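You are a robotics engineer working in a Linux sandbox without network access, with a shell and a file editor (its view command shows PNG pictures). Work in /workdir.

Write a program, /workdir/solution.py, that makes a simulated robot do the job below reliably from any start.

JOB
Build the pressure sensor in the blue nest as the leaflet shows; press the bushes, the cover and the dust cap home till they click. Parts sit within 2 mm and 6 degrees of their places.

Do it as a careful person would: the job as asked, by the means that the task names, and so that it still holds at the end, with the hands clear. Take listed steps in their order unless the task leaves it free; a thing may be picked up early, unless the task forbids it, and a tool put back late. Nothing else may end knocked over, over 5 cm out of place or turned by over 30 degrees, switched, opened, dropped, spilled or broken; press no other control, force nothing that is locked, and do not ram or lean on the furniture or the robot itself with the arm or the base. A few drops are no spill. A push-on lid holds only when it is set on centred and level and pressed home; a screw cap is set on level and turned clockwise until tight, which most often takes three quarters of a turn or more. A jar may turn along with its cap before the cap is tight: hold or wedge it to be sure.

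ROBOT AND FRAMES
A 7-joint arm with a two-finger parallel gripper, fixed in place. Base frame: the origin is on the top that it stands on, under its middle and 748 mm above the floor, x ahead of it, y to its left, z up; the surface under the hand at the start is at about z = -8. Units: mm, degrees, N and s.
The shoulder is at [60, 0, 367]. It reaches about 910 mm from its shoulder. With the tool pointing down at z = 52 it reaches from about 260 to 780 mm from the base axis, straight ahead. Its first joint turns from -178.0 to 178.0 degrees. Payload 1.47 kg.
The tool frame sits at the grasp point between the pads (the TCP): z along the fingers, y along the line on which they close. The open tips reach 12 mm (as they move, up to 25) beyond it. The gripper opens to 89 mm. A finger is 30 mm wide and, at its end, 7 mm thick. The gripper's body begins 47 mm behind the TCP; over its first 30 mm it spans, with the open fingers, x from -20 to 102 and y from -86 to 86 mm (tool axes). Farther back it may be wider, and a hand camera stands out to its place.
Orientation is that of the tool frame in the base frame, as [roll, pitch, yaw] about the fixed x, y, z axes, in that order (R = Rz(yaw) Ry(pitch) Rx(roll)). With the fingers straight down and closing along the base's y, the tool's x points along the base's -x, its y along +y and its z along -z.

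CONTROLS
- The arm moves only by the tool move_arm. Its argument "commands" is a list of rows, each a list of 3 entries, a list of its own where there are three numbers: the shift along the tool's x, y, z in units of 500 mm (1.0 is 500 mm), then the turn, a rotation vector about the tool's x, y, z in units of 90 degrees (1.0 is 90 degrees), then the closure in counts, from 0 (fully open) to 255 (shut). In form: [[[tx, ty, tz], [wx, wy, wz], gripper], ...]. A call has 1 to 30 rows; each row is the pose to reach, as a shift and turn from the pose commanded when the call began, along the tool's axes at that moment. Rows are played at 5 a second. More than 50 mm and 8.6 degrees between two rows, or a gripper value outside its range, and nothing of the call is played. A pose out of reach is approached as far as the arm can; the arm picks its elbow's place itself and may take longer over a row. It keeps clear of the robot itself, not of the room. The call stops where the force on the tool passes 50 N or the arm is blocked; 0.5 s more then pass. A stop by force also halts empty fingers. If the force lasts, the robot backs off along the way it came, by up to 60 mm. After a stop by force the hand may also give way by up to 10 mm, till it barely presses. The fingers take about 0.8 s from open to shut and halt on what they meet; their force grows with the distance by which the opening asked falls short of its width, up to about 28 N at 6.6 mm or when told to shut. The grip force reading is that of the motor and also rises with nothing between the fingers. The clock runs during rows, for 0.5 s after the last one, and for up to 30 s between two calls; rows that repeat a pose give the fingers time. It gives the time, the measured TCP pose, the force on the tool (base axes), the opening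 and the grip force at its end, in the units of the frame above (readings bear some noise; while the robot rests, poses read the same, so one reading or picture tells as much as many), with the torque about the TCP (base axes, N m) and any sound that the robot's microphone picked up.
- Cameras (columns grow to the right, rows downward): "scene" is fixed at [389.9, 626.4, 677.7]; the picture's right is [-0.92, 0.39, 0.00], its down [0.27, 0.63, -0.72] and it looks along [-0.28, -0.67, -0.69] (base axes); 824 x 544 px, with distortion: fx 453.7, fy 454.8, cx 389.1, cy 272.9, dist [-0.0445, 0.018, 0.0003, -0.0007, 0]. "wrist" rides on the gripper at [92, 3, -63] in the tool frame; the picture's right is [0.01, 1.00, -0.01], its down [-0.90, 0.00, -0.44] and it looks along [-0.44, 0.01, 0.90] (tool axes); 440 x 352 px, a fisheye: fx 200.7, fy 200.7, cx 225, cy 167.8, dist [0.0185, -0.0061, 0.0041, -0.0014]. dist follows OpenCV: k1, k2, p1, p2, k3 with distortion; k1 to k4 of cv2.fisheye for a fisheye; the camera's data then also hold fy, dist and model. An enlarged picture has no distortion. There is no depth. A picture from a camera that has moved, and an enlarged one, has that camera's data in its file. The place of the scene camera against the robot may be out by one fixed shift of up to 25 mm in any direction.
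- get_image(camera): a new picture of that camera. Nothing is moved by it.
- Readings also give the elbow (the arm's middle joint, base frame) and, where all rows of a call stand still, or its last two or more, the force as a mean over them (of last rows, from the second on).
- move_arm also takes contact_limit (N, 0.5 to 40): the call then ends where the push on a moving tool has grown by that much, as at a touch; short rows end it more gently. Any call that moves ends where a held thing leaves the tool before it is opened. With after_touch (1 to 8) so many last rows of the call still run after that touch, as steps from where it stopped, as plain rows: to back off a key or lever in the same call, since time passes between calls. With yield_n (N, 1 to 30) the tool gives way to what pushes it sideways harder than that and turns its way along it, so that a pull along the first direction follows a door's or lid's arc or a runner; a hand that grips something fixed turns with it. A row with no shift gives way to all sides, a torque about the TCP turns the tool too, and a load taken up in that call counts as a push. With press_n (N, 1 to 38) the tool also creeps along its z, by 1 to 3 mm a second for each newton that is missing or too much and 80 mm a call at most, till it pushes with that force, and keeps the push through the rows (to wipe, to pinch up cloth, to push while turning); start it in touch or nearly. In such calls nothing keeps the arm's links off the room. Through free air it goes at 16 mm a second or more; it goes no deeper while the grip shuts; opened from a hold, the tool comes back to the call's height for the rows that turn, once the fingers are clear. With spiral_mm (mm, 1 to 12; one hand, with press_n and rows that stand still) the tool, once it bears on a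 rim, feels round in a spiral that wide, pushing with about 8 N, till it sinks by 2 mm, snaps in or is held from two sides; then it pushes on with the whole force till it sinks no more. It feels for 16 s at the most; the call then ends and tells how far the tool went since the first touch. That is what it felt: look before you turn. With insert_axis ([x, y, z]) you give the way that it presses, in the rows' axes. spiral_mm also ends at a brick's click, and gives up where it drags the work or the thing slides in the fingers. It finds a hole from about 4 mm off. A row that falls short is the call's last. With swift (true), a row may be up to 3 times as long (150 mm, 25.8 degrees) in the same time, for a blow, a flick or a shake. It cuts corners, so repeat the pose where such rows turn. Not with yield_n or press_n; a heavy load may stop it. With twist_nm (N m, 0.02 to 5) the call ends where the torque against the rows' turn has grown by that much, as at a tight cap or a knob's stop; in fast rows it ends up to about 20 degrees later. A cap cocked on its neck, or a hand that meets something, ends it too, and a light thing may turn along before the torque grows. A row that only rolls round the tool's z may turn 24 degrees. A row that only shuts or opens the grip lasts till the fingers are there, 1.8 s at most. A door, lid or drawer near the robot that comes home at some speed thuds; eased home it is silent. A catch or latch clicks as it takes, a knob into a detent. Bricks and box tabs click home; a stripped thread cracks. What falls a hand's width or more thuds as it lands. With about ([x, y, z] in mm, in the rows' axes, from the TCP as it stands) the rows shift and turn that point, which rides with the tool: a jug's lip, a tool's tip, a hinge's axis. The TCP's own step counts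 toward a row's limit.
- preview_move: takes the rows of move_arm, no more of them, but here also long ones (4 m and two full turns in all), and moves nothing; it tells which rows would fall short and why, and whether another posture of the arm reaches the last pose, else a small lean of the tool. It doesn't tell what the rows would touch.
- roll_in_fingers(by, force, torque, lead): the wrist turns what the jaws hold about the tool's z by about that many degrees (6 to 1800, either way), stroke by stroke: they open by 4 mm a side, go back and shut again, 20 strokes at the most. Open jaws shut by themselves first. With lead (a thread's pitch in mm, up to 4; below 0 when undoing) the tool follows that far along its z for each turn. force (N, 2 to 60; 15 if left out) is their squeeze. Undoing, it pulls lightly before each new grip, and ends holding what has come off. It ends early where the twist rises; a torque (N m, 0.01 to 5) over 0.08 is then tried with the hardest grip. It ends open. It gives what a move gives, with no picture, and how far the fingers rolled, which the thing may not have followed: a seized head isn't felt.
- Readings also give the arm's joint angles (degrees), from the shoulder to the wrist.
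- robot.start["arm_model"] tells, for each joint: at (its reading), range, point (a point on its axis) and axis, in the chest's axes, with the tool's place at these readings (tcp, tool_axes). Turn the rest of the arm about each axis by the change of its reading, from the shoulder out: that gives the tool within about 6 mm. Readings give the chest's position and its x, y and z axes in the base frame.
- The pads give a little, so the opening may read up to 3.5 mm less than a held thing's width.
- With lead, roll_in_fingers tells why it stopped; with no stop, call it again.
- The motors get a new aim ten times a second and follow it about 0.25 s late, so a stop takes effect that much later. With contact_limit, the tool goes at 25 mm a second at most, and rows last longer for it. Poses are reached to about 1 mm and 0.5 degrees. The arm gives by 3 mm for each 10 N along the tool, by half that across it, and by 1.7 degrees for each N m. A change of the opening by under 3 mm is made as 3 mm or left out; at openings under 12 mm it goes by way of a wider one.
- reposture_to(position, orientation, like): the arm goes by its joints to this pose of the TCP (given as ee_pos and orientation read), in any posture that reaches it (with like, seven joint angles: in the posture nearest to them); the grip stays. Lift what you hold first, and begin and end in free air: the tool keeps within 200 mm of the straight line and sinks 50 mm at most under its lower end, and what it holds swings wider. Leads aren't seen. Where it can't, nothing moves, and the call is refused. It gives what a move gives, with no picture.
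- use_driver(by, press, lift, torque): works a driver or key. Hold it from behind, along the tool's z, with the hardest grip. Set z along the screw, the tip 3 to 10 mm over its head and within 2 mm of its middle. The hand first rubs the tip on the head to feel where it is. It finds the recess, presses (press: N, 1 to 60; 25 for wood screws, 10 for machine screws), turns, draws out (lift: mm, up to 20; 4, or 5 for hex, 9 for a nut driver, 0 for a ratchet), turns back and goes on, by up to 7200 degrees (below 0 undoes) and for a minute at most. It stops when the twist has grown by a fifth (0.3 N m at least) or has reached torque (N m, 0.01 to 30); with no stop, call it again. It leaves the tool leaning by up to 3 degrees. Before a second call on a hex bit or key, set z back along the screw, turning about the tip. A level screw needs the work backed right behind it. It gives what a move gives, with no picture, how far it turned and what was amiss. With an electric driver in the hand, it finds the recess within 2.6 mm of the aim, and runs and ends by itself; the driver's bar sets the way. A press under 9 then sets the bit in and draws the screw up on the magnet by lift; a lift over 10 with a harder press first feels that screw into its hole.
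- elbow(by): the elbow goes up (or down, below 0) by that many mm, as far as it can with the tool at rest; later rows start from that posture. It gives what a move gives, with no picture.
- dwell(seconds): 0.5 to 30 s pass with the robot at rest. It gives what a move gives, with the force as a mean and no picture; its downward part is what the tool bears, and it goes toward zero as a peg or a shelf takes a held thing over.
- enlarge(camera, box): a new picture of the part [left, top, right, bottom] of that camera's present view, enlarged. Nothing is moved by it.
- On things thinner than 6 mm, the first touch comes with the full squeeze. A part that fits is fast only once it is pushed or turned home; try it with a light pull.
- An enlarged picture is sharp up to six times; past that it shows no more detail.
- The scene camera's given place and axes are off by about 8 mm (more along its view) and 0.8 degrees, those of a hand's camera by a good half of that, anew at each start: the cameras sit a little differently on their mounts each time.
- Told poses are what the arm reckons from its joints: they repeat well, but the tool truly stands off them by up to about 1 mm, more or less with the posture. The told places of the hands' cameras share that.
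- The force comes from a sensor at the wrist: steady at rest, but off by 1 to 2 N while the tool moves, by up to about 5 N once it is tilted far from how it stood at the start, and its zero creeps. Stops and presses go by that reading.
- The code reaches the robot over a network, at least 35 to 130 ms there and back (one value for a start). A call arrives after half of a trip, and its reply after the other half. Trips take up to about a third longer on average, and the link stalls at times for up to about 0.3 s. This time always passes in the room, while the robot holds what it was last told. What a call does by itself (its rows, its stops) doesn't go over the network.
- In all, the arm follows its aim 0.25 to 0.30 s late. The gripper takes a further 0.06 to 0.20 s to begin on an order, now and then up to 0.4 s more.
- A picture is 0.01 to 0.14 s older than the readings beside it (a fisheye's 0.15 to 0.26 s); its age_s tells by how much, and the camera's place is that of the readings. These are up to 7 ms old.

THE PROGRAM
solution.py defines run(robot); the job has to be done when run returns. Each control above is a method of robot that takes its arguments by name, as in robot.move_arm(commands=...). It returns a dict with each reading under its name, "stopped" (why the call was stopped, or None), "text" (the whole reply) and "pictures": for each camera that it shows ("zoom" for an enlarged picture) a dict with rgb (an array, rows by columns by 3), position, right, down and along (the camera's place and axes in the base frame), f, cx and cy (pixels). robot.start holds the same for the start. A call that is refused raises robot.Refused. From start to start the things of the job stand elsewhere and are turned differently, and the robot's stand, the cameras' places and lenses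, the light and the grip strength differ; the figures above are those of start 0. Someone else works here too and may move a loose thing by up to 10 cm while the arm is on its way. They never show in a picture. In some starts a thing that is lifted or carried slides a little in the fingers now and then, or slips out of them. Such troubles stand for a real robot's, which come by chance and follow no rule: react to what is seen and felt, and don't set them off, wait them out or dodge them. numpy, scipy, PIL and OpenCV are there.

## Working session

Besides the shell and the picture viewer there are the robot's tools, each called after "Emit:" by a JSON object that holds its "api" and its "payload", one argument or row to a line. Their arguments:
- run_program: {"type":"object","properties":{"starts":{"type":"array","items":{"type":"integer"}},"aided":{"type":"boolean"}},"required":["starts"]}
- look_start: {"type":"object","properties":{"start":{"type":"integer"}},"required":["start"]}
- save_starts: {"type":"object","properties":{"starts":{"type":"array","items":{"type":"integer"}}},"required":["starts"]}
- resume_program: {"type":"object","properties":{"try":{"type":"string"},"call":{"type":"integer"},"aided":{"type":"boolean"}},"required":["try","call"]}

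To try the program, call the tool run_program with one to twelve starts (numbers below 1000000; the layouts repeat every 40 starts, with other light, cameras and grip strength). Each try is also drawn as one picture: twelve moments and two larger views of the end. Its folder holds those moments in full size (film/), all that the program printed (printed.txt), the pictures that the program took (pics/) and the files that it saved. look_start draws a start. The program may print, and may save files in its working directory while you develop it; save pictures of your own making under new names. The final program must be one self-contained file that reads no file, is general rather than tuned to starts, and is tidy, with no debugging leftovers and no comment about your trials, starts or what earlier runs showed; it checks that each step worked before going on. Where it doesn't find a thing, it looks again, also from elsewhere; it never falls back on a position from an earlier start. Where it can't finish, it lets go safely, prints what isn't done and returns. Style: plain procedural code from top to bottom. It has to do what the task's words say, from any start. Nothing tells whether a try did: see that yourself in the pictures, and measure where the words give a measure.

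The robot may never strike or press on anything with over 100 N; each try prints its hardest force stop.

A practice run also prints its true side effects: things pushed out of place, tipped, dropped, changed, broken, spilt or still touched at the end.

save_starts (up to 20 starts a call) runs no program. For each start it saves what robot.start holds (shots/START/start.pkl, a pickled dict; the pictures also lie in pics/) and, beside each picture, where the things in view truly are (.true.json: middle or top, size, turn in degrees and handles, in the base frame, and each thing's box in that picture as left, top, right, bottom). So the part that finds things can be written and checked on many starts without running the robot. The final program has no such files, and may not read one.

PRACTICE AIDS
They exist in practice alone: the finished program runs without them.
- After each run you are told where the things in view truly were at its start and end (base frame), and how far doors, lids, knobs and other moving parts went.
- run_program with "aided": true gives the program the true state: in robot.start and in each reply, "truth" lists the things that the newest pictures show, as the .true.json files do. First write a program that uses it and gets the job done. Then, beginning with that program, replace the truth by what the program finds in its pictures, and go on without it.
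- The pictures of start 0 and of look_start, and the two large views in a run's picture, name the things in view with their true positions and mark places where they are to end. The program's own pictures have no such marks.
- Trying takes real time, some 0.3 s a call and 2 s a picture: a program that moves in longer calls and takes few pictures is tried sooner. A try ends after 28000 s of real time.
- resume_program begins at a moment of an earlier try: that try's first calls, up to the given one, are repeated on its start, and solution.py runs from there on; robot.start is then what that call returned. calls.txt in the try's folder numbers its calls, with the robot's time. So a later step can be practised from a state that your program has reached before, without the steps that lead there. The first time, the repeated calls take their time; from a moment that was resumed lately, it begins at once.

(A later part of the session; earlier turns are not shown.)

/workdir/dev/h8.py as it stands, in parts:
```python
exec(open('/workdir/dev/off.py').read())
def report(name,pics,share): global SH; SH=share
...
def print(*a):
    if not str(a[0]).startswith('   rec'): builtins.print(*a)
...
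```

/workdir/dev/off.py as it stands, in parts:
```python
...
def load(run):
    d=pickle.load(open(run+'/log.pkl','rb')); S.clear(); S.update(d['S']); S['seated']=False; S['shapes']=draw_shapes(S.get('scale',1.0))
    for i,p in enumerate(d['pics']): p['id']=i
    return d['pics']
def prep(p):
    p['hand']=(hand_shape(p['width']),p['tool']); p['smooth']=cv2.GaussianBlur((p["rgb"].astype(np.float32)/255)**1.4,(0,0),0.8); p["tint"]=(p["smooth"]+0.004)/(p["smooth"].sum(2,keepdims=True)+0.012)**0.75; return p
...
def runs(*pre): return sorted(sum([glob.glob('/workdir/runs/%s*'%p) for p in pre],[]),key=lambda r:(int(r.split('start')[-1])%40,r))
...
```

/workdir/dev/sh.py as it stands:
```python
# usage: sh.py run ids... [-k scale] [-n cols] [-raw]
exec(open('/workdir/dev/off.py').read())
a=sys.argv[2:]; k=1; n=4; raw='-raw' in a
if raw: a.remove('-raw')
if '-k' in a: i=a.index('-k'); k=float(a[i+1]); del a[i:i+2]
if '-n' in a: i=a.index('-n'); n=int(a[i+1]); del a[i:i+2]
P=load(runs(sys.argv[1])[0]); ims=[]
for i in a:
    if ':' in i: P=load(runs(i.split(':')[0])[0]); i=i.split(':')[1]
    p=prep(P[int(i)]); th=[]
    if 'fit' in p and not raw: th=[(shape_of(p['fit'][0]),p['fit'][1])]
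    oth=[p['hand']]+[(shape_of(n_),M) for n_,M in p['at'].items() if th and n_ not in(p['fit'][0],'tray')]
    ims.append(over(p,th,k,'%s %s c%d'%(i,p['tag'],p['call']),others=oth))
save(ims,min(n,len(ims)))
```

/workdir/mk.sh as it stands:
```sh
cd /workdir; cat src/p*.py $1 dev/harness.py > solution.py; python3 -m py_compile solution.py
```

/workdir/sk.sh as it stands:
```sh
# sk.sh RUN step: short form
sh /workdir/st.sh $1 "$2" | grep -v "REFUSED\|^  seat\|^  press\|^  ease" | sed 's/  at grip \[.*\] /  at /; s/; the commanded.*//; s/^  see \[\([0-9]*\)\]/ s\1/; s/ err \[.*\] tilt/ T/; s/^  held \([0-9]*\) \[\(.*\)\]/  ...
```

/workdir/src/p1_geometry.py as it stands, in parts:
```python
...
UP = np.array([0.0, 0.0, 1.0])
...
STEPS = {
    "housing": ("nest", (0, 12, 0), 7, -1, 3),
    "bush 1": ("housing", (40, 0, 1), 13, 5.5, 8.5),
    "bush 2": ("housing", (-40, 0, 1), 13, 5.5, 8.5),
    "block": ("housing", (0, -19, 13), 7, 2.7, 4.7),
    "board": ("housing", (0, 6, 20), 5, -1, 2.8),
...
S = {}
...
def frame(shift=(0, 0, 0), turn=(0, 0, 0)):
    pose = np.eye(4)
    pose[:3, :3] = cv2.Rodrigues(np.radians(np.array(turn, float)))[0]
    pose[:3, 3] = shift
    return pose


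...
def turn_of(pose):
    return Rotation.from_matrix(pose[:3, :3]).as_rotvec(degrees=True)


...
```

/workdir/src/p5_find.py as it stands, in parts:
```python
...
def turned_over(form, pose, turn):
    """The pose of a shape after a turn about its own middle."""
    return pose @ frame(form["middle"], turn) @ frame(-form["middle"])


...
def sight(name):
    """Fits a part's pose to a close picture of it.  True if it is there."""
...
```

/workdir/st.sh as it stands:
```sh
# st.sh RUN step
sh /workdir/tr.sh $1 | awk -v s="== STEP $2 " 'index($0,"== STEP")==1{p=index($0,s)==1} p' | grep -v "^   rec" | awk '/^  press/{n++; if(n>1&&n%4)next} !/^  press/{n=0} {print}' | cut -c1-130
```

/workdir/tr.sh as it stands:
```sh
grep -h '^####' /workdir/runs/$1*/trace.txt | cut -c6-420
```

View /workdir/view/s.png

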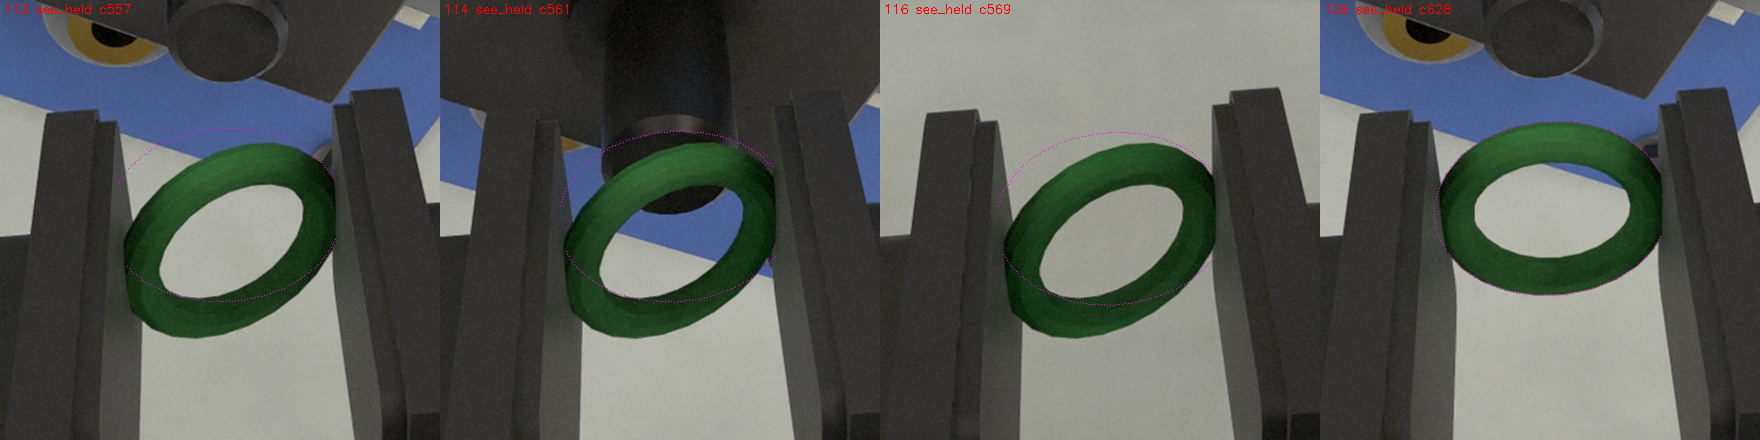

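Emit:
{"api": "run_program", "payload": {
  "starts": [412,413,414,415,416,417,418,419,420,421,422,423]
}}

```text
start 412: the program ran to its end; ended at 1087 s after 602 calls; force stops 0; side effects: none; picture: runs/076_start412/film.png
truly, at the start (base frame, mm): open housing middle [237.0, 386.0, 5.0], turned -156.0 degrees; contact block middle [406.0, 31.0, 2.0], turned 53.0 degrees; circuit board middle [477.0, 416.0, 0.0], turned -22.0 degrees; gel ring middle [597.0, 260.0, 11.0], turned -2.0 degrees; cover gasket middle [673.0, 330.0, 10.0], turned -18.0 degrees; stem seal middle [647.0, 258.0, 10.0], turned -164.0 degrees; stem cover middle [0.0, 388.0, 15.0], turned -168.0 degrees; flanged bush middle [172.0, 177.0, 1.0], turned 90.0 degrees; flanged bush middle [331.0, 103.0, 1.0], turned -169.0 degrees; dust cap middle [769.0, 315.0, 1.0], turned 88.0 degrees; leaflet middle [320.0, 583.0, 125.0], turned 7.0 degrees; kitting board middle [597.0, 301.0, 2.0], turned -2.0 degrees
truly, at the end (base frame, mm): open housing middle [302.0, 266.0, 17.0], turned 2.0 degrees; cover gasket middle [301.0, 278.0, 22.0], turned -178.0 degrees; stem seal middle [302.0, 279.0, 49.0], turned -148.0 degrees; stem cover middle [301.0, 279.0, 47.0], turned -178.0 degrees; flanged bush middle [262.0, 277.0, 14.0], turned 93.0 degrees; flanged bush middle [341.0, 280.0, 14.0], turned 175.0 degrees; dust cap middle [301.0, 279.0, 65.0], turned 133.0 degrees; leaflet middle [320.0, 583.0, 125.0], turned 7.0 degrees; kitting board middle [597.0, 300.0, 2.0], turned -3.0 degrees
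The sensor is built.
real 2014 cpu 307

start 413: the program ran to its end; ended at 1445 s after 763 calls; force stops 0; side effects: none; picture: runs/076_start413/film.png
truly, at the start (base frame, mm): open housing middle [186.0, 314.0, 6.0], turned -15.0 degrees; contact block middle [737.0, 344.0, 3.0], turned -75.0 degrees; circuit board middle [509.0, 62.0, 1.0], turned -74.0 degrees; gel ring middle [569.0, 160.0, 12.0], turned 1.0 degrees; cover gasket middle [638.0, 231.0, 11.0], turned 25.0 degrees; stem seal middle [616.0, 161.0, 11.0], turned 9.0 degrees; stem cover middle [54.0, 308.0, 16.0], turned 73.0 degrees; flanged bush middle [676.0, 172.0, 10.0], turned 70.0 degrees; flanged bush middle [600.0, 342.0, 2.0], turned 108.0 degrees; dust cap middle [712.0, 164.0, 2.0], turned 34.0 degrees; leaflet middle [435.0, 579.0, 127.0], turned -7.0 degrees; kitting board middle [566.0, 199.0, 3.0], turned 1.0 degrees
truly, at the end (base frame, mm): open housing middle [355.0, 237.0, 18.0], turned -6.0 degrees; cover gasket middle [356.0, 250.0, 23.0], turned -6.0 degrees; stem seal middle [356.0, 249.0, 48.0], turned 33.0 degrees; stem cover middle [356.0, 250.0, 47.0], turned -6.0 degrees; flanged bush middle [394.0, 246.0, 15.0], turned -30.0 degrees; flanged bush middle [318.0, 254.0, 15.0], turned 57.0 degrees; dust cap middle [356.0, 250.0, 64.0], turned 58.0 degrees; kitting board middle [566.0, 199.0, 3.0], turned 1.0 degrees; leaflet middle [435.0, 579.0, 127.0], turned -7.0 degrees
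The sensor is built.
real 2498 cpu 507

start 414: the program ran to its end; ended at 921 s after 569 calls; force stops 0; side effects: none; picture: runs/076_start414/film.png
truly, at the start (base frame, mm): open housing middle [197.0, 223.0, 11.0], turned 118.0 degrees; contact block middle [535.0, 138.0, 8.0], turned 33.0 degrees; circuit board middle [590.0, 415.0, 6.0], turned -178.0 degrees; gel ring middle [638.0, 241.0, 17.0], turned 9.0 degrees; cover gasket middle [696.0, 320.0, 16.0], turned 8.0 degrees; stem seal middle [685.0, 248.0, 16.0], turned 176.0 degrees; stem cover middle [86.0, 423.0, 21.0], turned -157.0 degrees; flanged bush middle [408.0, 127.0, 7.0], turned -144.0 degrees; flanged bush middle [794.0, 239.0, 7.0], turned -104.0 degrees; dust cap middle [689.0, 383.0, 7.0], turned 110.0 degrees; leaflet middle [324.0, 576.0, 132.0], turned -4.0 degrees
truly, at the end (base frame, mm): open housing middle [371.0, 239.0, 23.0], turned -1.0 degrees; cover gasket middle [371.0, 251.0, 28.0], turned 179.0 degrees; stem seal middle [371.0, 251.0, 53.0], turned -155.0 degrees; stem cover middle [371.0, 252.0, 52.0], turned 179.0 degrees; flanged bush middle [333.0, 252.0, 20.0], turned -157.0 degrees; flanged bush middle [409.0, 251.0, 20.0], turned -98.0 degrees; dust cap middle [371.0, 252.0, 69.0], turned 95.0 degrees; leaflet middle [324.0, 576.0, 132.0], turned -4.0 degrees; kitting board middle [630.0, 280.0, 8.0], turned 9.0 degrees
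The sensor is built.
real 1743 cpu 239

start 415: the program ran to its end; ended at 1035 s after 612 calls; force stops 0; side effects: none; picture: runs/076_start415/film.png
truly, at the start (base frame, mm): open housing middle [330.0, -149.0, 3.0], turned -84.0 degrees; contact block middle [126.0, -256.0, 0.0], turned -109.0 degrees; circuit board middle [433.0, -294.0, -2.0], turned 94.0 degrees; gel ring middle [218.0, -622.0, 9.0], turned -61.0 degrees; cover gasket middle [314.0, -651.0, 7.0], turned 125.0 degrees; stem seal middle [241.0, -663.0, 7.0], turned 116.0 degrees; stem cover middle [217.0, 42.0, 13.0], turned 8.0 degrees; flanged bush middle [163.0, -285.0, -1.0], turned 93.0 degrees; flanged bush middle [158.0, -412.0, -1.0], turned 152.0 degrees; dust cap middle [197.0, -515.0, 6.0], turned 160.0 degrees; leaflet middle [600.0, -294.0, 124.0], turned -95.0 degrees; kitting board middle [252.0, -602.0, 0.0], turned -61.0 degrees
truly, at the end (base frame, mm): open housing middle [264.0, -303.0, 14.0], turned -85.0 degrees; cover gasket middle [276.0, -302.0, 20.0], turned 95.0 degrees; stem seal middle [276.0, -302.0, 45.0], turned 138.0 degrees; stem cover middle [276.0, -302.0, 43.0], turned -84.0 degrees; flanged bush middle [273.0, -264.0, 12.0], turned 82.0 degrees; flanged bush middle [279.0, -339.0, 12.0], turned 142.0 degrees; dust cap middle [276.0, -302.0, 60.0], turned -178.0 degrees; leaflet middle [600.0, -294.0, 124.0], turned -95.0 degrees; kitting board middle [254.0, -601.0, 0.0], turned -60.0 degrees
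The sensor is built.
real 1915 cpu 274

start 416: the program ran to its end; ended at 923 s after 567 calls; force stops 0; side effects: none; picture: runs/076_start416/film.png
truly, at the start (base frame, mm): open housing middle [314.0, 78.0, 5.0], turned 75.0 degrees; contact block middle [395.0, 339.0, 2.0], turned 175.0 degrees; circuit board middle [599.0, 112.0, 8.0], turned -78.0 degrees; gel ring middle [617.0, 70.0, 12.0], turned -13.0 degrees; cover gasket middle [712.0, 122.0, 10.0], turned 162.0 degrees; stem seal middle [667.0, 58.0, 10.0], turned 163.0 degrees; stem cover middle [245.0, 351.0, 16.0], turned 17.0 degrees; flanged bush middle [588.0, 266.0, 1.0], turned -19.0 degrees; flanged bush middle [400.0, 383.0, 1.0], turned 83.0 degrees; dust cap middle [728.0, 263.0, 1.0], turned 3.0 degrees; leaflet middle [316.0, 549.0, 125.0], turned -1.0 degrees
truly, at the end (base frame, mm): open housing middle [350.0, 225.0, 18.0], turned -7.0 degrees; cover gasket middle [351.0, 238.0, 23.0], turned 173.0 degrees; stem seal middle [352.0, 239.0, 51.0], turned -159.0 degrees; stem cover middle [352.0, 238.0, 49.0], turned -7.0 degrees; flanged bush middle [393.0, 234.0, 15.0], turned -58.0 degrees; flanged bush middle [311.0, 243.0, 15.0], turned 47.0 degrees; dust cap middle [352.0, 238.0, 68.0], turned 24.0 degrees; leaflet middle [316.0, 549.0, 125.0], turned -1.0 degrees; kitting board middle [624.0, 112.0, 2.0], turned -13.0 degrees
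The sensor is built.
real 1740 cpu 238

start 417: the program ran to its end; ended at 1411 s after 739 calls; force stops 0; side effects: none; picture: runs/076_start417/film.png
truly, at the start (base frame, mm): open housing middle [300.0, 301.0, 4.0], turned -143.0 degrees; contact block middle [836.0, 118.0, 0.0], turned 32.0 degrees; circuit board middle [618.0, 320.0, -2.0], turned 33.0 degrees; gel ring middle [634.0, 73.0, 10.0], turned -8.0 degrees; cover gasket middle [720.0, 129.0, 8.0], turned 171.0 degrees; stem seal middle [682.0, 67.0, 8.0], turned -174.0 degrees; stem cover middle [151.0, 255.0, 14.0], turned -128.0 degrees; flanged bush middle [744.0, 227.0, 0.0], turned -18.0 degrees; flanged bush middle [463.0, 331.0, 0.0], turned 71.0 degrees; dust cap middle [572.0, 252.0, -1.0], turned 39.0 degrees; kitting board middle [637.0, 114.0, 0.0], turned -8.0 degrees
truly, at the end (base frame, mm): open housing middle [440.0, 216.0, 15.0], turned -6.0 degrees; cover gasket middle [441.0, 228.0, 20.0], turned 174.0 degrees; stem seal middle [441.0, 228.0, 46.0], turned -150.0 degrees; stem cover middle [441.0, 228.0, 45.0], turned 174.0 degrees; flanged bush middle [479.0, 224.0, 12.0], turned -23.0 degrees; flanged bush middle [402.0, 232.0, 12.0], turned 12.0 degrees; dust cap middle [441.0, 228.0, 62.0], turned 50.0 degrees; kitting board middle [637.0, 114.0, 0.0], turned -8.0 degrees; leaflet middle [501.0, 548.0, 124.0], turned -12.0 degrees
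The sensor is built.
real 2567 cpu 500

start 418: the program ran to its end; ended at 918 s after 550 calls; force stops 0; side effects: none; picture: runs/076_start418/film.png
truly, at the start (base frame, mm): open housing middle [87.0, 461.0, 11.0], turned 151.0 degrees; contact block middle [535.0, 6.0, 8.0], turned -56.0 degrees; circuit board middle [715.0, 353.0, 6.0], turned -68.0 degrees; gel ring middle [569.0, 198.0, 17.0], turned 3.0 degrees; cover gasket middle [641.0, 264.0, 15.0], turned -164.0 degrees; stem seal middle [616.0, 200.0, 15.0], turned 167.0 degrees; stem cover middle [125.0, 265.0, 21.0], turned -29.0 degrees; flanged bush middle [641.0, 22.0, 7.0], turned 158.0 degrees; flanged bush middle [611.0, 122.0, 7.0], turned 157.0 degrees; dust cap middle [569.0, 342.0, 7.0], turned -48.0 degrees; leaflet middle [457.0, 504.0, 132.0], turned -11.0 degrees
truly, at the end (base frame, mm): open housing middle [330.0, 236.0, 22.0], turned -5.0 degrees; cover gasket middle [331.0, 248.0, 27.0], turned 175.0 degrees; stem seal middle [330.0, 248.0, 53.0], turned -168.0 degrees; stem cover middle [331.0, 248.0, 51.0], turned -5.0 degrees; flanged bush middle [368.0, 245.0, 19.0], turned 149.0 degrees; flanged bush middle [293.0, 252.0, 19.0], turned 146.0 degrees; dust cap middle [331.0, 248.0, 68.0], turned 50.0 degrees; leaflet middle [457.0, 504.0, 132.0], turned -11.0 degrees; kitting board middle [565.0, 238.0, 7.0], turned 3.0 degrees
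The sensor is built.
real 1761 cpu 245

start 419: the program ran to its end; ended at 872 s after 562 calls; force stops 0; side effects: none; picture: runs/076_start419/film.png
truly, at the start (base frame, mm): open housing middle [235.0, 102.0, 10.0], turned -20.0 degrees; contact block middle [425.0, -40.0, 7.0], turned 25.0 degrees; circuit board middle [504.0, -157.0, 13.0], turned -31.0 degrees; gel ring middle [480.0, -251.0, 17.0], turned -36.0 degrees; cover gasket middle [589.0, -241.0, 15.0], turned -39.0 degrees; stem seal middle [521.0, -281.0, 15.0], turned -46.0 degrees; stem cover middle [167.0, 279.0, 21.0], turned 80.0 degrees; flanged bush middle [392.0, 37.0, 6.0], turned -150.0 degrees; flanged bush middle [624.0, -391.0, 6.0], turned -167.0 degrees; dust cap middle [698.0, -217.0, 6.0], turned 109.0 degrees; kitting board middle [503.0, -215.0, 7.0], turned -36.0 degrees
truly, at the end (base frame, mm): open housing middle [303.0, -51.0, 23.0], turned -49.0 degrees; cover gasket middle [313.0, -42.0, 28.0], turned -49.0 degrees; stem seal middle [314.0, -42.0, 56.0], turned -20.0 degrees; stem cover middle [313.0, -42.0, 54.0], turned -49.0 degrees; flanged bush middle [287.0, -12.0, 20.0], turned 160.0 degrees; flanged bush middle [340.0, -73.0, 20.0], turned 173.0 degrees; dust cap middle [313.0, -42.0, 72.0], turned 121.0 degrees; leaflet middle [507.0, 172.0, 130.0], turned -47.0 degrees; kitting board middle [503.0, -215.0, 7.0], turned -36.0 degrees
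The sensor is built.
real 1647 cpu 235

start 420: the program ran to its end; ended at 1075 s after 656 calls; force stops 0; side effects: none; picture: runs/076_start420/film.png
truly, at the start (base frame, mm): open housing middle [166.0, 763.0, 10.0], turned -94.0 degrees; contact block middle [116.0, 303.0, 15.0], turned 15.0 degrees; circuit board middle [217.0, 340.0, 13.0], turned -79.0 degrees; gel ring middle [168.0, 201.0, 17.0], turned -67.0 degrees; cover gasket middle [267.0, 162.0, 15.0], turned 114.0 degrees; stem seal middle [188.0, 154.0, 15.0], turned -67.0 degrees; stem cover middle [336.0, 565.0, 21.0], turned -75.0 degrees; flanged bush middle [125.0, 622.0, 6.0], turned -50.0 degrees; flanged bush middle [444.0, 323.0, 6.0], turned 111.0 degrees; dust cap middle [60.0, 232.0, 6.0], turned -98.0 degrees; leaflet middle [536.0, 587.0, 130.0], turned -72.0 degrees; kitting board middle [207.0, 220.0, 7.0], turned -67.0 degrees
truly, at the end (base frame, mm): open housing middle [200.0, 509.0, 22.0], turned -86.0 degrees; cover gasket middle [214.0, 510.0, 28.0], turned 94.0 degrees; stem seal middle [213.0, 511.0, 56.0], turned -2.0 degrees; stem cover middle [214.0, 510.0, 54.0], turned -86.0 degrees; flanged bush middle [210.0, 551.0, 20.0], turned -50.0 degrees; flanged bush middle [217.0, 470.0, 20.0], turned 147.0 degrees; dust cap middle [214.0, 510.0, 72.0], turned -109.0 degrees; kitting board middle [207.0, 220.0, 7.0], turned -67.0 degrees; leaflet middle [536.0, 587.0, 130.0], turned -72.0 degrees
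The sensor is built.
real 1926 cpu 249

start 421: the program ran to its end; ended at 1107 s after 638 calls; force stops 0; side effects: none; picture: runs/076_start421/film.png
truly, at the start (base frame, mm): open housing middle [474.0, 44.0, 12.0], turned -118.0 degrees; contact block middle [390.0, -317.0, 9.0], turned 112.0 degrees; circuit board middle [552.0, -73.0, 7.0], turned 127.0 degrees; gel ring middle [609.0, -356.0, 19.0], turned -40.0 degrees; cover gasket middle [721.0, -349.0, 17.0], turned 137.0 degrees; stem seal middle [651.0, -391.0, 17.0], turned -51.0 degrees; stem cover middle [225.0, 22.0, 24.0], turned 87.0 degrees; flanged bush middle [418.0, -423.0, 8.0], turned -98.0 degrees; flanged bush middle [594.0, -36.0, 8.0], turned -6.0 degrees; dust cap middle [687.0, -199.0, 8.0], turned -152.0 degrees; leaflet middle [783.0, 7.0, 132.0], turned -56.0 degrees
truly, at the end (base frame, mm): open housing middle [446.0, -135.0, 25.0], turned -51.0 degrees; cover gasket middle [456.0, -127.0, 31.0], turned 129.0 degrees; stem seal middle [457.0, -127.0, 60.0], turned -41.0 degrees; stem cover middle [457.0, -127.0, 58.0], turned 129.0 degrees; flanged bush middle [484.0, -160.0, 22.0], turned -120.0 degrees; flanged bush middle [430.0, -94.0, 22.0], turned -99.0 degrees; dust cap middle [457.0, -127.0, 77.0], turned -159.0 degrees; kitting board middle [639.0, -319.0, 9.0], turned -39.0 degrees; leaflet middle [783.0, 7.0, 132.0], turned -56.0 degrees
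The sensor is built.
real 1977 cpu 347

start 422: the program ran to its end; ended at 941 s after 562 calls; force stops 0; side effects: none; picture: runs/076_start422/film.png
truly, at the start (base frame, mm): open housing middle [350.0, 91.0, 4.0], turned 126.0 degrees; contact block middle [441.0, -108.0, 0.0], turned -5.0 degrees; circuit board middle [118.0, -336.0, -1.0], turned -81.0 degrees; gel ring middle [299.0, -383.0, 10.0], turned -105.0 degrees; cover gasket middle [349.0, -481.0, 8.0], turned 72.0 degrees; stem seal middle [287.0, -431.0, 8.0], turned -100.0 degrees; stem cover middle [437.0, 290.0, 14.0], turned -3.0 degrees; flanged bush middle [381.0, -131.0, 0.0], turned 21.0 degrees; flanged bush middle [292.0, -597.0, 0.0], turned -11.0 degrees; dust cap middle [351.0, -432.0, 7.0], turned -122.0 degrees; kitting board middle [341.0, -391.0, 0.0], turned -105.0 degrees; leaflet middle [601.0, -196.0, 124.0], turned -85.0 degrees
truly, at the end (base frame, mm): open housing middle [259.0, -103.0, 16.0], turned -88.0 degrees; cover gasket middle [271.0, -102.0, 21.0], turned 92.0 degrees; stem seal middle [271.0, -102.0, 48.0], turned -68.0 degrees; stem cover middle [272.0, -102.0, 47.0], turned -88.0 degrees; flanged bush middle [270.0, -62.0, 13.0], turned -55.0 degrees; flanged bush middle [273.0, -142.0, 13.0], turned -21.0 degrees; dust cap middle [272.0, -102.0, 65.0], turned -15.0 degrees; leaflet middle [601.0, -196.0, 124.0], turned -85.0 degrees; kitting board middle [343.0, -393.0, 0.0], turned -104.0 degrees
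The sensor is built.
real 1773 cpu 264

start 423: the program ran to its end; ended at 860 s after 557 calls; force stops 0; side effects: none; picture: runs/076_start423/film.png
truly, at the start (base frame, mm): open housing middle [549.0, -229.0, 6.0], turned -162.0 degrees; contact block middle [-52.0, -289.0, 2.0], turned 124.0 degrees; circuit board middle [312.0, -370.0, 1.0], turned -134.0 degrees; gel ring middle [116.0, -282.0, 12.0], turned 172.0 degrees; cover gasket middle [34.0, -337.0, 10.0], turned -166.0 degrees; stem seal middle [69.0, -276.0, 10.0], turned 6.0 degrees; stem cover middle [657.0, -383.0, 16.0], turned 141.0 degrees; flanged bush middle [414.0, -94.0, 2.0], turned -29.0 degrees; flanged bush middle [343.0, -103.0, 2.0], turned -76.0 degrees; dust cap middle [210.0, -113.0, 1.0], turned 179.0 degrees; kitting board middle [112.0, -322.0, 2.0], turned 172.0 degrees; leaflet middle [346.0, -622.0, 126.0], turned 177.0 degrees
truly, at the end (base frame, mm): open housing middle [381.0, -245.0, 17.0], turned 175.0 degrees; cover gasket middle [380.0, -257.0, 22.0], turned -5.0 degrees; stem seal middle [380.0, -257.0, 48.0], turned 62.0 degrees; stem cover middle [380.0, -257.0, 46.0], turned 175.0 degrees; flanged bush middle [418.0, -260.0, 14.0], turned -26.0 degrees; flanged bush middle [342.0, -254.0, 14.0], turned -70.0 degrees; dust cap middle [380.0, -257.0, 63.0], turned 175.0 degrees; kitting board middle [112.0, -322.0, 2.0], turned 172.0 degrees; leaflet middle [346.0, -622.0, 126.0], turned 177.0 degrees
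The sensor is built.
real 1578 cpu 209
```

```bash
cd /workdir && python3 dev/sum.py 076
```

```text
076_start412 L12 OK block:at grip2,LOST1 | gasket:ease2 | cover:spiral1 | cap:at grip2,spiral1 
076_start413 L13 OK bush 1:at grip6,LOST3,REFUSED1 | gasket:ease2 | cover:at grip2,spiral1,LOST1 
076_start414 L14 OK housing:at grip2,spiral1,LOST1 | board:end[ 0.4 -1.1  0.3] | gasket:ease2 
076_start415 L15 OK touch ['-1.39'] | housing:at grip2,LOST1 | gasket:ease2,end[1.9 1.  1.7] | cover:at grip2,LOST1 
076_start416 L16 OK board:end[ 0.1 -1.1  0.6] | gasket:at grip2,LOST1,ease2 | cap:spiral1 
076_start417 L17 OK housing:spiral1 | bush 1:at grip4,LOST1,REFUSED1 | block:at grip2 | board:end[ 0.9 -1.2  0.6] | gasket:at grip3,LOST2,ease2 | cap:spiral1 
076_start418 L18 OK bush 1:spiral1 | gasket:ease2 | cover:spiral1 
076_start419 L19 OK survey refused5 | board:at grip2,spiral1 | gasket:ease2 | board:end[ 1.2 -1.4  0.2] 
076_start420 L20 OK housing:at grip3,down7,spiral6,LOST1 | gasket:ease2 
076_start421 L21 OK bush 2:at grip3,LOST1 | gasket:at grip3,LOST2,ease2 
076_start422 L22 OK survey refused10 | housing:spiral1 | block:spiral1,REFUSED2 | board:end[ 0.7 -1.2  0.5] | gasket:ease2 
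076_start423 L23 OK survey refused10 | bush 1:spiral1 | block:spiral1 | gasket:ease2 
```

```bash
cd /workdir && sh st.sh 076_start420 housing | cut -c1-150 | head -60; sh sk.sh 076_start413 "bush 1" | cut -c1-420; sh sk.sh 076_start417 "bush 1" | cut -c1-420
```

```text
== STEP housing call 55
  see [24] 0.69 lean 0.0 
housing misfit [253.1 -12.3 171.5] t 85.3
  see [25] 0.67 lean 0.0 
  at grip [0.6, 0.8, 0.7] 0.02 slant 20
  overlap 1.14
  grip 57.1 57.2 [ 0.   0.4 -0.1]
  held 26 [0.34 0.68 0.26 0.01 0.23 0.04] 0.61
  held 27 [ 0.08  0.    0.05 -0.19 -0.12 -0.15] 0.62
  seat 28 [-0.27  0.05  0.07] 0.02 0.88
  down (0, 0) [ 2.19  0.04 -6.91] [ 0.1 -0.2 -0.2] [-0.4, -0.8, 0.0]
  spiral [ 2.04 -1.87 -6.64] [ 0.1 -0.3  0.4] [-0.5, -0.8, 3.7]
  held 29 [-0.12 -0.11 -0.02  0.14  0.35  0.11] 0.62
  seat 30 [-0.24  0.4   0.05] 0.03 0.87
  down (0, 0) [ 2.43  0.19 -6.73] [ 0.2 -0.  -0.1] [-1.0, -1.1, 0.4]
  spiral [ 0.18 -1.88 -6.79] [ 0.1 -0.2  0.4] [-0.6, 0.1, 3.3]
  held 31 [-0.13  0.13 -0.08  0.28  0.25  0.07] 0.62
  seat 32 [-0.37  0.29  0.04] 0.03 0.89
  down (1, 0) [ 1.85 -0.61 -6.53] [ 0.1 -0.1 -0.2] [-0.6, -1.5, 0.4]
  spiral [ 2.71 -0.52 -5.37] [ 0.5 -0.5  0.9] [1.1, -0.8, 6.3]
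  held 33 [ 0.22 -0.06 -0.16  0.08  0.55  0.03] 0.67
  seat 34 [-0.33  0.35  0.07] 0.07 0.88
  down (-1, 0) [ 2.17 -0.02 -7.08] [ 0.  -0.2 -0.2] [-0.8, -1.1, 0.3]
  spiral [ 1.33  1.72 -6.93] [-0.5 -0.4  2.2] [-2.3, 0.0, 4.7]
  held 35 [ 0.06  0.   -0.23 -0.04  0.59 -0.12] 0.64
  seat 36 [-0.3   0.24 -0.04] 0.06 0.87
  down (0, 1) [ 2.16 -0.02 -6.58] [-0.1 -0.2 -0.1] [-0.7, -1.2, 0.3]
  spiral [ 3.49  0.   -5.51] [ 0.1 -0.5  1. ] [0.5, -0.4, 4.6]
  held 37 [-0.18  0.06 -0.03  0.24  0.55  0.17] 0.66
  seat 38 [-0.11  0.26  0.2 ] 0.04 0.89
  down (0, -1) [ 1.36  0.1  -7.06] [-0.2  0.1  0.2] [-0.7, -1.0, 0.0]
  spiral [ 2.62 -0.59 -6.24] [ 0. -0.  1.] [0.9, -0.8, 5.0]
  held 39 [ 0.02 -0.03 -0.1   0.19  0.13 -0.  ] 0.65
  see [41] 0.89 lean 0.1 
  see [42] 0.68 lean 0.1 
  see [43] 0.79 lean 0.0 
housing misfit [195.1 -12.2 160.3] t 303.3
  see [44] 0.84 lean 0.0 
  at grip [0.1, 0.0, 0.0] 0.17 slant 0
  overlap 0.84
  grip 42.8 42.8 [-0.1  0.1 -0.3]
   ! 140 [252.6, 489.5, 87.5] the held thing left the tool; the commanded pose is now the measured one None
LOST housing 33.5 [258. 485.  46.]
  see [45] 0.79 lean 17.1 
housing misfit [70.   0.1 56.9] t 337.6
  see [46] 0.81 lean 17.0 
  at grip [0.1, 0.3, 0.3] 0.37 slant 17
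  overlap 0.96
  grip 57.1 57.2 [ 0.3 -0.6 -0.3]
  held 47 [ 0.31  0.4  -0.21  0.23 -0.15 -0.12] 0.77
  held 48 [ 0.05  0.12  0.04  0.15 -0.22 -0.06] 0.76
  seat 49 [-0.14  0.14 -0.04] 0.03 0.89
  down (0, 0) [-0.28  0.24 -0.36] [-0.1  0.1  0.2] [0.0, 0.1, 0.4]
  see [50] 0.78 lean 0.2 
  seat 51 [0.11 0.01 0.03] -0.01 0.88
housing misfit [ 0.5 -0.1  0.3] t 383.5
== STEP bush 1 call 97; s36 0.96 lean 0.0 
M [291.9 -4.8 0. ] t 153.1; s37 0.95 lean 0.0 ; at 0.25 slant 0; overlap 0.88; grip 15.1 14.7; ! 112 [417.3, 250.3, 84.0] the held thing left the tool;LOST bush 1 0.0 [419. 250. 49.]; s38 0.74 lean 0.4 ; s39 0.07 lean 0.4 ; s41 0.89 lean 0.0 ; s42 0.88 lean 0.0 
M [60.1 -4.8 0. ] t 226.5; s43 0.82 lean 0.0 ; at 0.26 slant 0; overlap 0.97; grip 15.1 15.2; h44 [ 0.51 0.61 -0.44 0.44 0.26 -0.2 ] 0.83; ! 143 [393.8, 247.4, 60.9] stopped in row 5: the held thing left the tool;LOST bush 1 0.0 [394. 247. 26.]; s45 0.46 lean 0.3 ; s46 0.6 lean 0.3 ; s48 0.8 lean 81.2 ; s49 0.87 lean 81.6 
M [58.2 5.7 81.6] t 317.2; s50 0.91 lean 82.6 ; at 1.01 slant 44; overlap 0.75; grip 15.1 14.7; h51 [-0.16 0.74 -0.06 0.12 0.26 -0.55] 0.9; s53 0.88 lean 0.0 ; s54 0.89 lean 0.0 
M [131.2 -12.1 0. ] t 385.5; s55 0.86 lean 0.0 ; at -0.09 slant 0; overlap 0.71; grip 15.1 14.7; ! 197 [394.1, 244.0, 82.0] the held thing left the tool;LOST bush 1 0.0 [394. 244. 47.]; s56 0.38 lean 0.3 ; s57 0.35 lean 0.3 ; s59 0.87 lean 81.7 ; s60 0.84 lean 81.8 
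M [60.3 5.1 81.8] t 462.1; s61 0.96 lean 81.5 ; at 0.53 slant 44; overlap 0.81; grip 15.1 14.7; h62 [-0.39 0.63 -0.13 -0.06 0.1 -0.19] 0.91; s64 0.89 lean 0.1 ; s65 0.88 lean 0.0 ; s66 0.91 lean 0.0 
M [133.7 -12.1 0. ] t 527.2; s67 0.87 lean 0.0 ; at 0.06 slant 0; overlap 0.74; grip 15.1 14.1; h68 [ 0.35 0.56 -0.4 0.26 0.39 0.14] 0.78; h69 [ 0.12 -0. -0.21 0.01 0.06 -0.06] 0.85; down (0, 0) [-0.37 -0.31 -5.39] [-0. -0.1 -0. ] [0.3, 0.3, -0.1]; s71 0.96 lean 0.2 
M [0.3 1.8 0.2] t 565.5; ! 284 [393.7, 246.9, 47.0] None snap; s73 0.94 lean 0.0 
M [0.1 0.2 0.1] t 600.1;
== STEP bush 1 call 82; s30 0.94 lean 0.0 
M [264.7 -12.6 0. ] t 161.4; s31 0.95 lean 0.0 ; at -0.01 slant 10; overlap 0.97; grip 15.5 15.2; ! 96 [738.1, 227.5, 77.3] stopped in row 5: the held thing left the tool;LOST bush 1 0.0 [737. 227. 42.]; s32 0.05 lean 0.0 ; s33 0.76 lean 0.0 
M [257.7 -12.7 0. ] t 197.8; s34 0.96 lean 179.7 ; s36 0.98 lean 0.2 ; s37 1.0 lean 179.5 ; s38 0.92 lean 179.6 
M [257.7 4.9 179.7] t 230.9; s39 0.87 lean 178.9 ; at -0.15 slant 41; overlap 1.04; grip 11.5 10.8; h40 [ 2.22 -1.28 -0.25 0.49 0.77 1.33] 0.76; s42 1.0 lean 0.0 ; s43 0.86 lean 81.2 ; s44 1.0 lean 0.0 ; s45 0.86 lean 81.5 
M [270.2 -6.5 81.5] t 327.9; s46 0.91 lean 81.9 ; at 2.27 slant 22; overlap 0.87; grip 15.5 14.3; h47 [-0.52 -0.92 0. -0.25 0.47 -0.77] 0.82; s49 1.0 lean 0.0 ; s50 0.9 lean 0.1 ; s51 0.98 lean 0.0 ; s52 0.96 lean 0.0 
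M [279.4 -12.6 0. ] t 415.5; s53 0.96 lean 0.0 ; at 0.42 slant 0; overlap 0.7; grip 15.5 14.7; h54 [ 0.36 -1.13 -0.12 -0.45 0.51 -0.28] 0.82; h55 [-0.05 -0.03 -0.11 -0.23 0. -0.25] 0.87; down (0, 0) [ 0.04 -0.2 -5.88] [0. 0.1 0.1] [0.4, 0.5, 0.2]; s57 0.99 lean 0.4 
M [0.2 1.4 0.4] t 452.8; ! 219 [479.2, 224.2, 44.3] None snap; s59 0.99 lean 0.0 
M [ 0.2 -0. 0. ] t 483.6;
```

```bash
cd /workdir && python3 dev/sh.py 076_start420 25 26 27 28 -n 4
```

```text
(no output)
```

View /workdir/view/s.png

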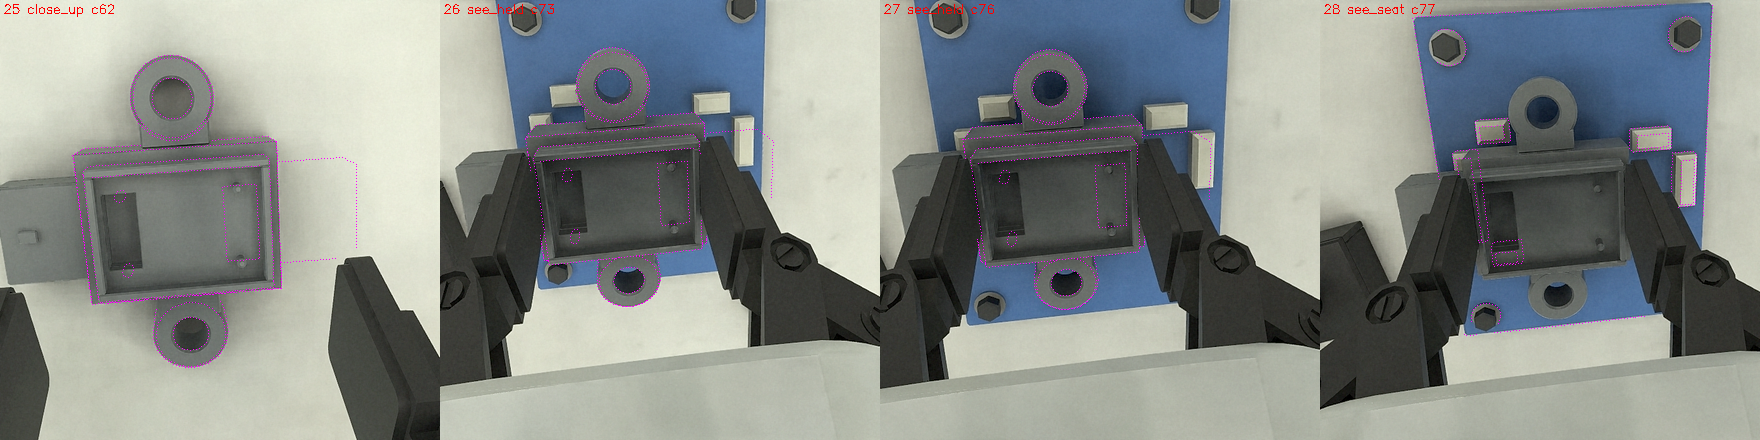

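```bash
cd /workdir && cp -r src /tmp/src_076 && cat dev/ed.py dev/h8.py && python3 - <<'EOF'
exec(open('dev/ed.py').read())
import re
f='src/p5_find.py'; s=open(f).read()
old='''    """The pose of a shape after a turn about its own middle."""
    return pose @ frame(form["middle"], turn) @ frame(-form["middle"])
'''
new='''    """The pose of a shape after a turn about the middle of its own upright."""
    pivot = UP * form["middle"]
    return pose @ frame(pivot, turn) @ frame(-pivot)
'''
assert old in s; open(f,'w').write(s.replace(old,new))
EOF
cat > dev/h10.py <<'EOF'
# offline sight of a part: RUN:name:ids
exec(open('/workdir/dev/off.py').read())
def report(*a): print('   share',np.round(a[2],2),end=' ')
for a in sys.argv[1:]:
    r,name,ids=a.split(':'); P=load(runs(r)[0])
    for i in map(int,ids.split(',')):
        p=prep(P[i]); S['at']=dict(p['at']); S['done']=[n for n in list(STEPS)[:list(STEPS).index(name)]]
        close_up=lambda *a:p
        b=S['at'][name]; ok=sight(name); print(i,ok,(inv(b)@S['at'][name])[:3,3],turn_of(inv(b)@S['at'][name]))
EOF
python3 dev/h10.py 076_start420:housing:24,25,43,44,45,50
```

```text
import glob
def sub(a,b):
    fs=[f for f in sorted(glob.glob('/workdir/src/p*.py')) if a in open(f).read()]
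    assert len(fs)==1,(a,fs)
    s=open(fs[0]).read(); assert s.count(a)==1,(a,s.count(a)); open(fs[0],'w').write(s.replace(a,b))
def redef(name,text):
    import re
    for f in sorted(glob.glob('/workdir/src/p*.py')):
        s=open(f).read(); m=re.search(r'^def %s\(.*?(?=\n\n\n)'%name,s,re.S|re.M)
        if m:
            t=text.strip('\n')
            open(f,'w').write(s[:m.start()]+t+s[m.end()+(0 if t else 3):]); return
    raise KeyError(name)
exec(open('/workdir/dev/off.py').read())
def report(name,pics,share): global SH; SH=share
import builtins
def print(*a):
    if not str(a[0]).startswith('   rec'): builtins.print(*a)
for r in sys.argv[1:]:
  for run in runs(r.split(':')[0]):
    P=load(run); bad=0;n=0
    for p in P:
        if p['tag']!='close_up' or p.get('fit',[0])[0]!='seal' or 'seal' not in p['at']: continue
        if ':' in r and str(p['id']) not in r.split(':')[1].split(','): continue
        S.update(at=dict(p['at']),tried=[1],held=None,mount=p['mount'],done=[n for n in STEPS if n in p['at'] and n not in('seal','cap')]); prep(p)
        close_up=lambda *a: p
        ok=sight('seal'); M=S['at']['seal']; t=[t for t in p['truth'] or [] if t['name']=='stem seal']
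        old=p['fit'][1]; was=not np.allclose(old,p['at']['seal']); n+=1
        if ':' in r or ok!=was or (ok and abs(lean(M)-lean(old))>5):
            print(run[-12:],p['id'],'was',was,round(lean(old)),'now',ok,round(SH,2),round(lean(M)),t and ((middle_of('seal')-t[0]['centre']).round(1),t[0].get('tilt')))
    print(run[-12:],n,'checked')
   share 0.82 24 True [ 0.47 -0.87 -0.61] [  -0.01   -0.11 -179.93]
   share 0.8 25 True [-0.07 -0.2  -0.42] [ -0.    -0.   179.98]
   share 0.79 43 True [-0.54 -0.33 -0.61] [-0.1  -0.03 -0.45]
   share 0.84 44 True [-0.4   0.66 -0.37] [-0.   -0.   -0.06]
   rec 45 housing [(0, 0.38, 61), (89, 0.22, -46), (171, 0.56, 77), (17, 0.78, 388), (29, 0.25, -47), (60, 0.34, 19)]
   share 0.79 45 True [-12.48   2.26  -0.11] [-12.69 -12.09  -5.71]
   share 0.78 50 True [ 0.21 -0.35 -0.15] [-0.09  0.15 -0.19]
```

```bash
cd /workdir && sh mk.sh && echo ok
```

```text
ok
```

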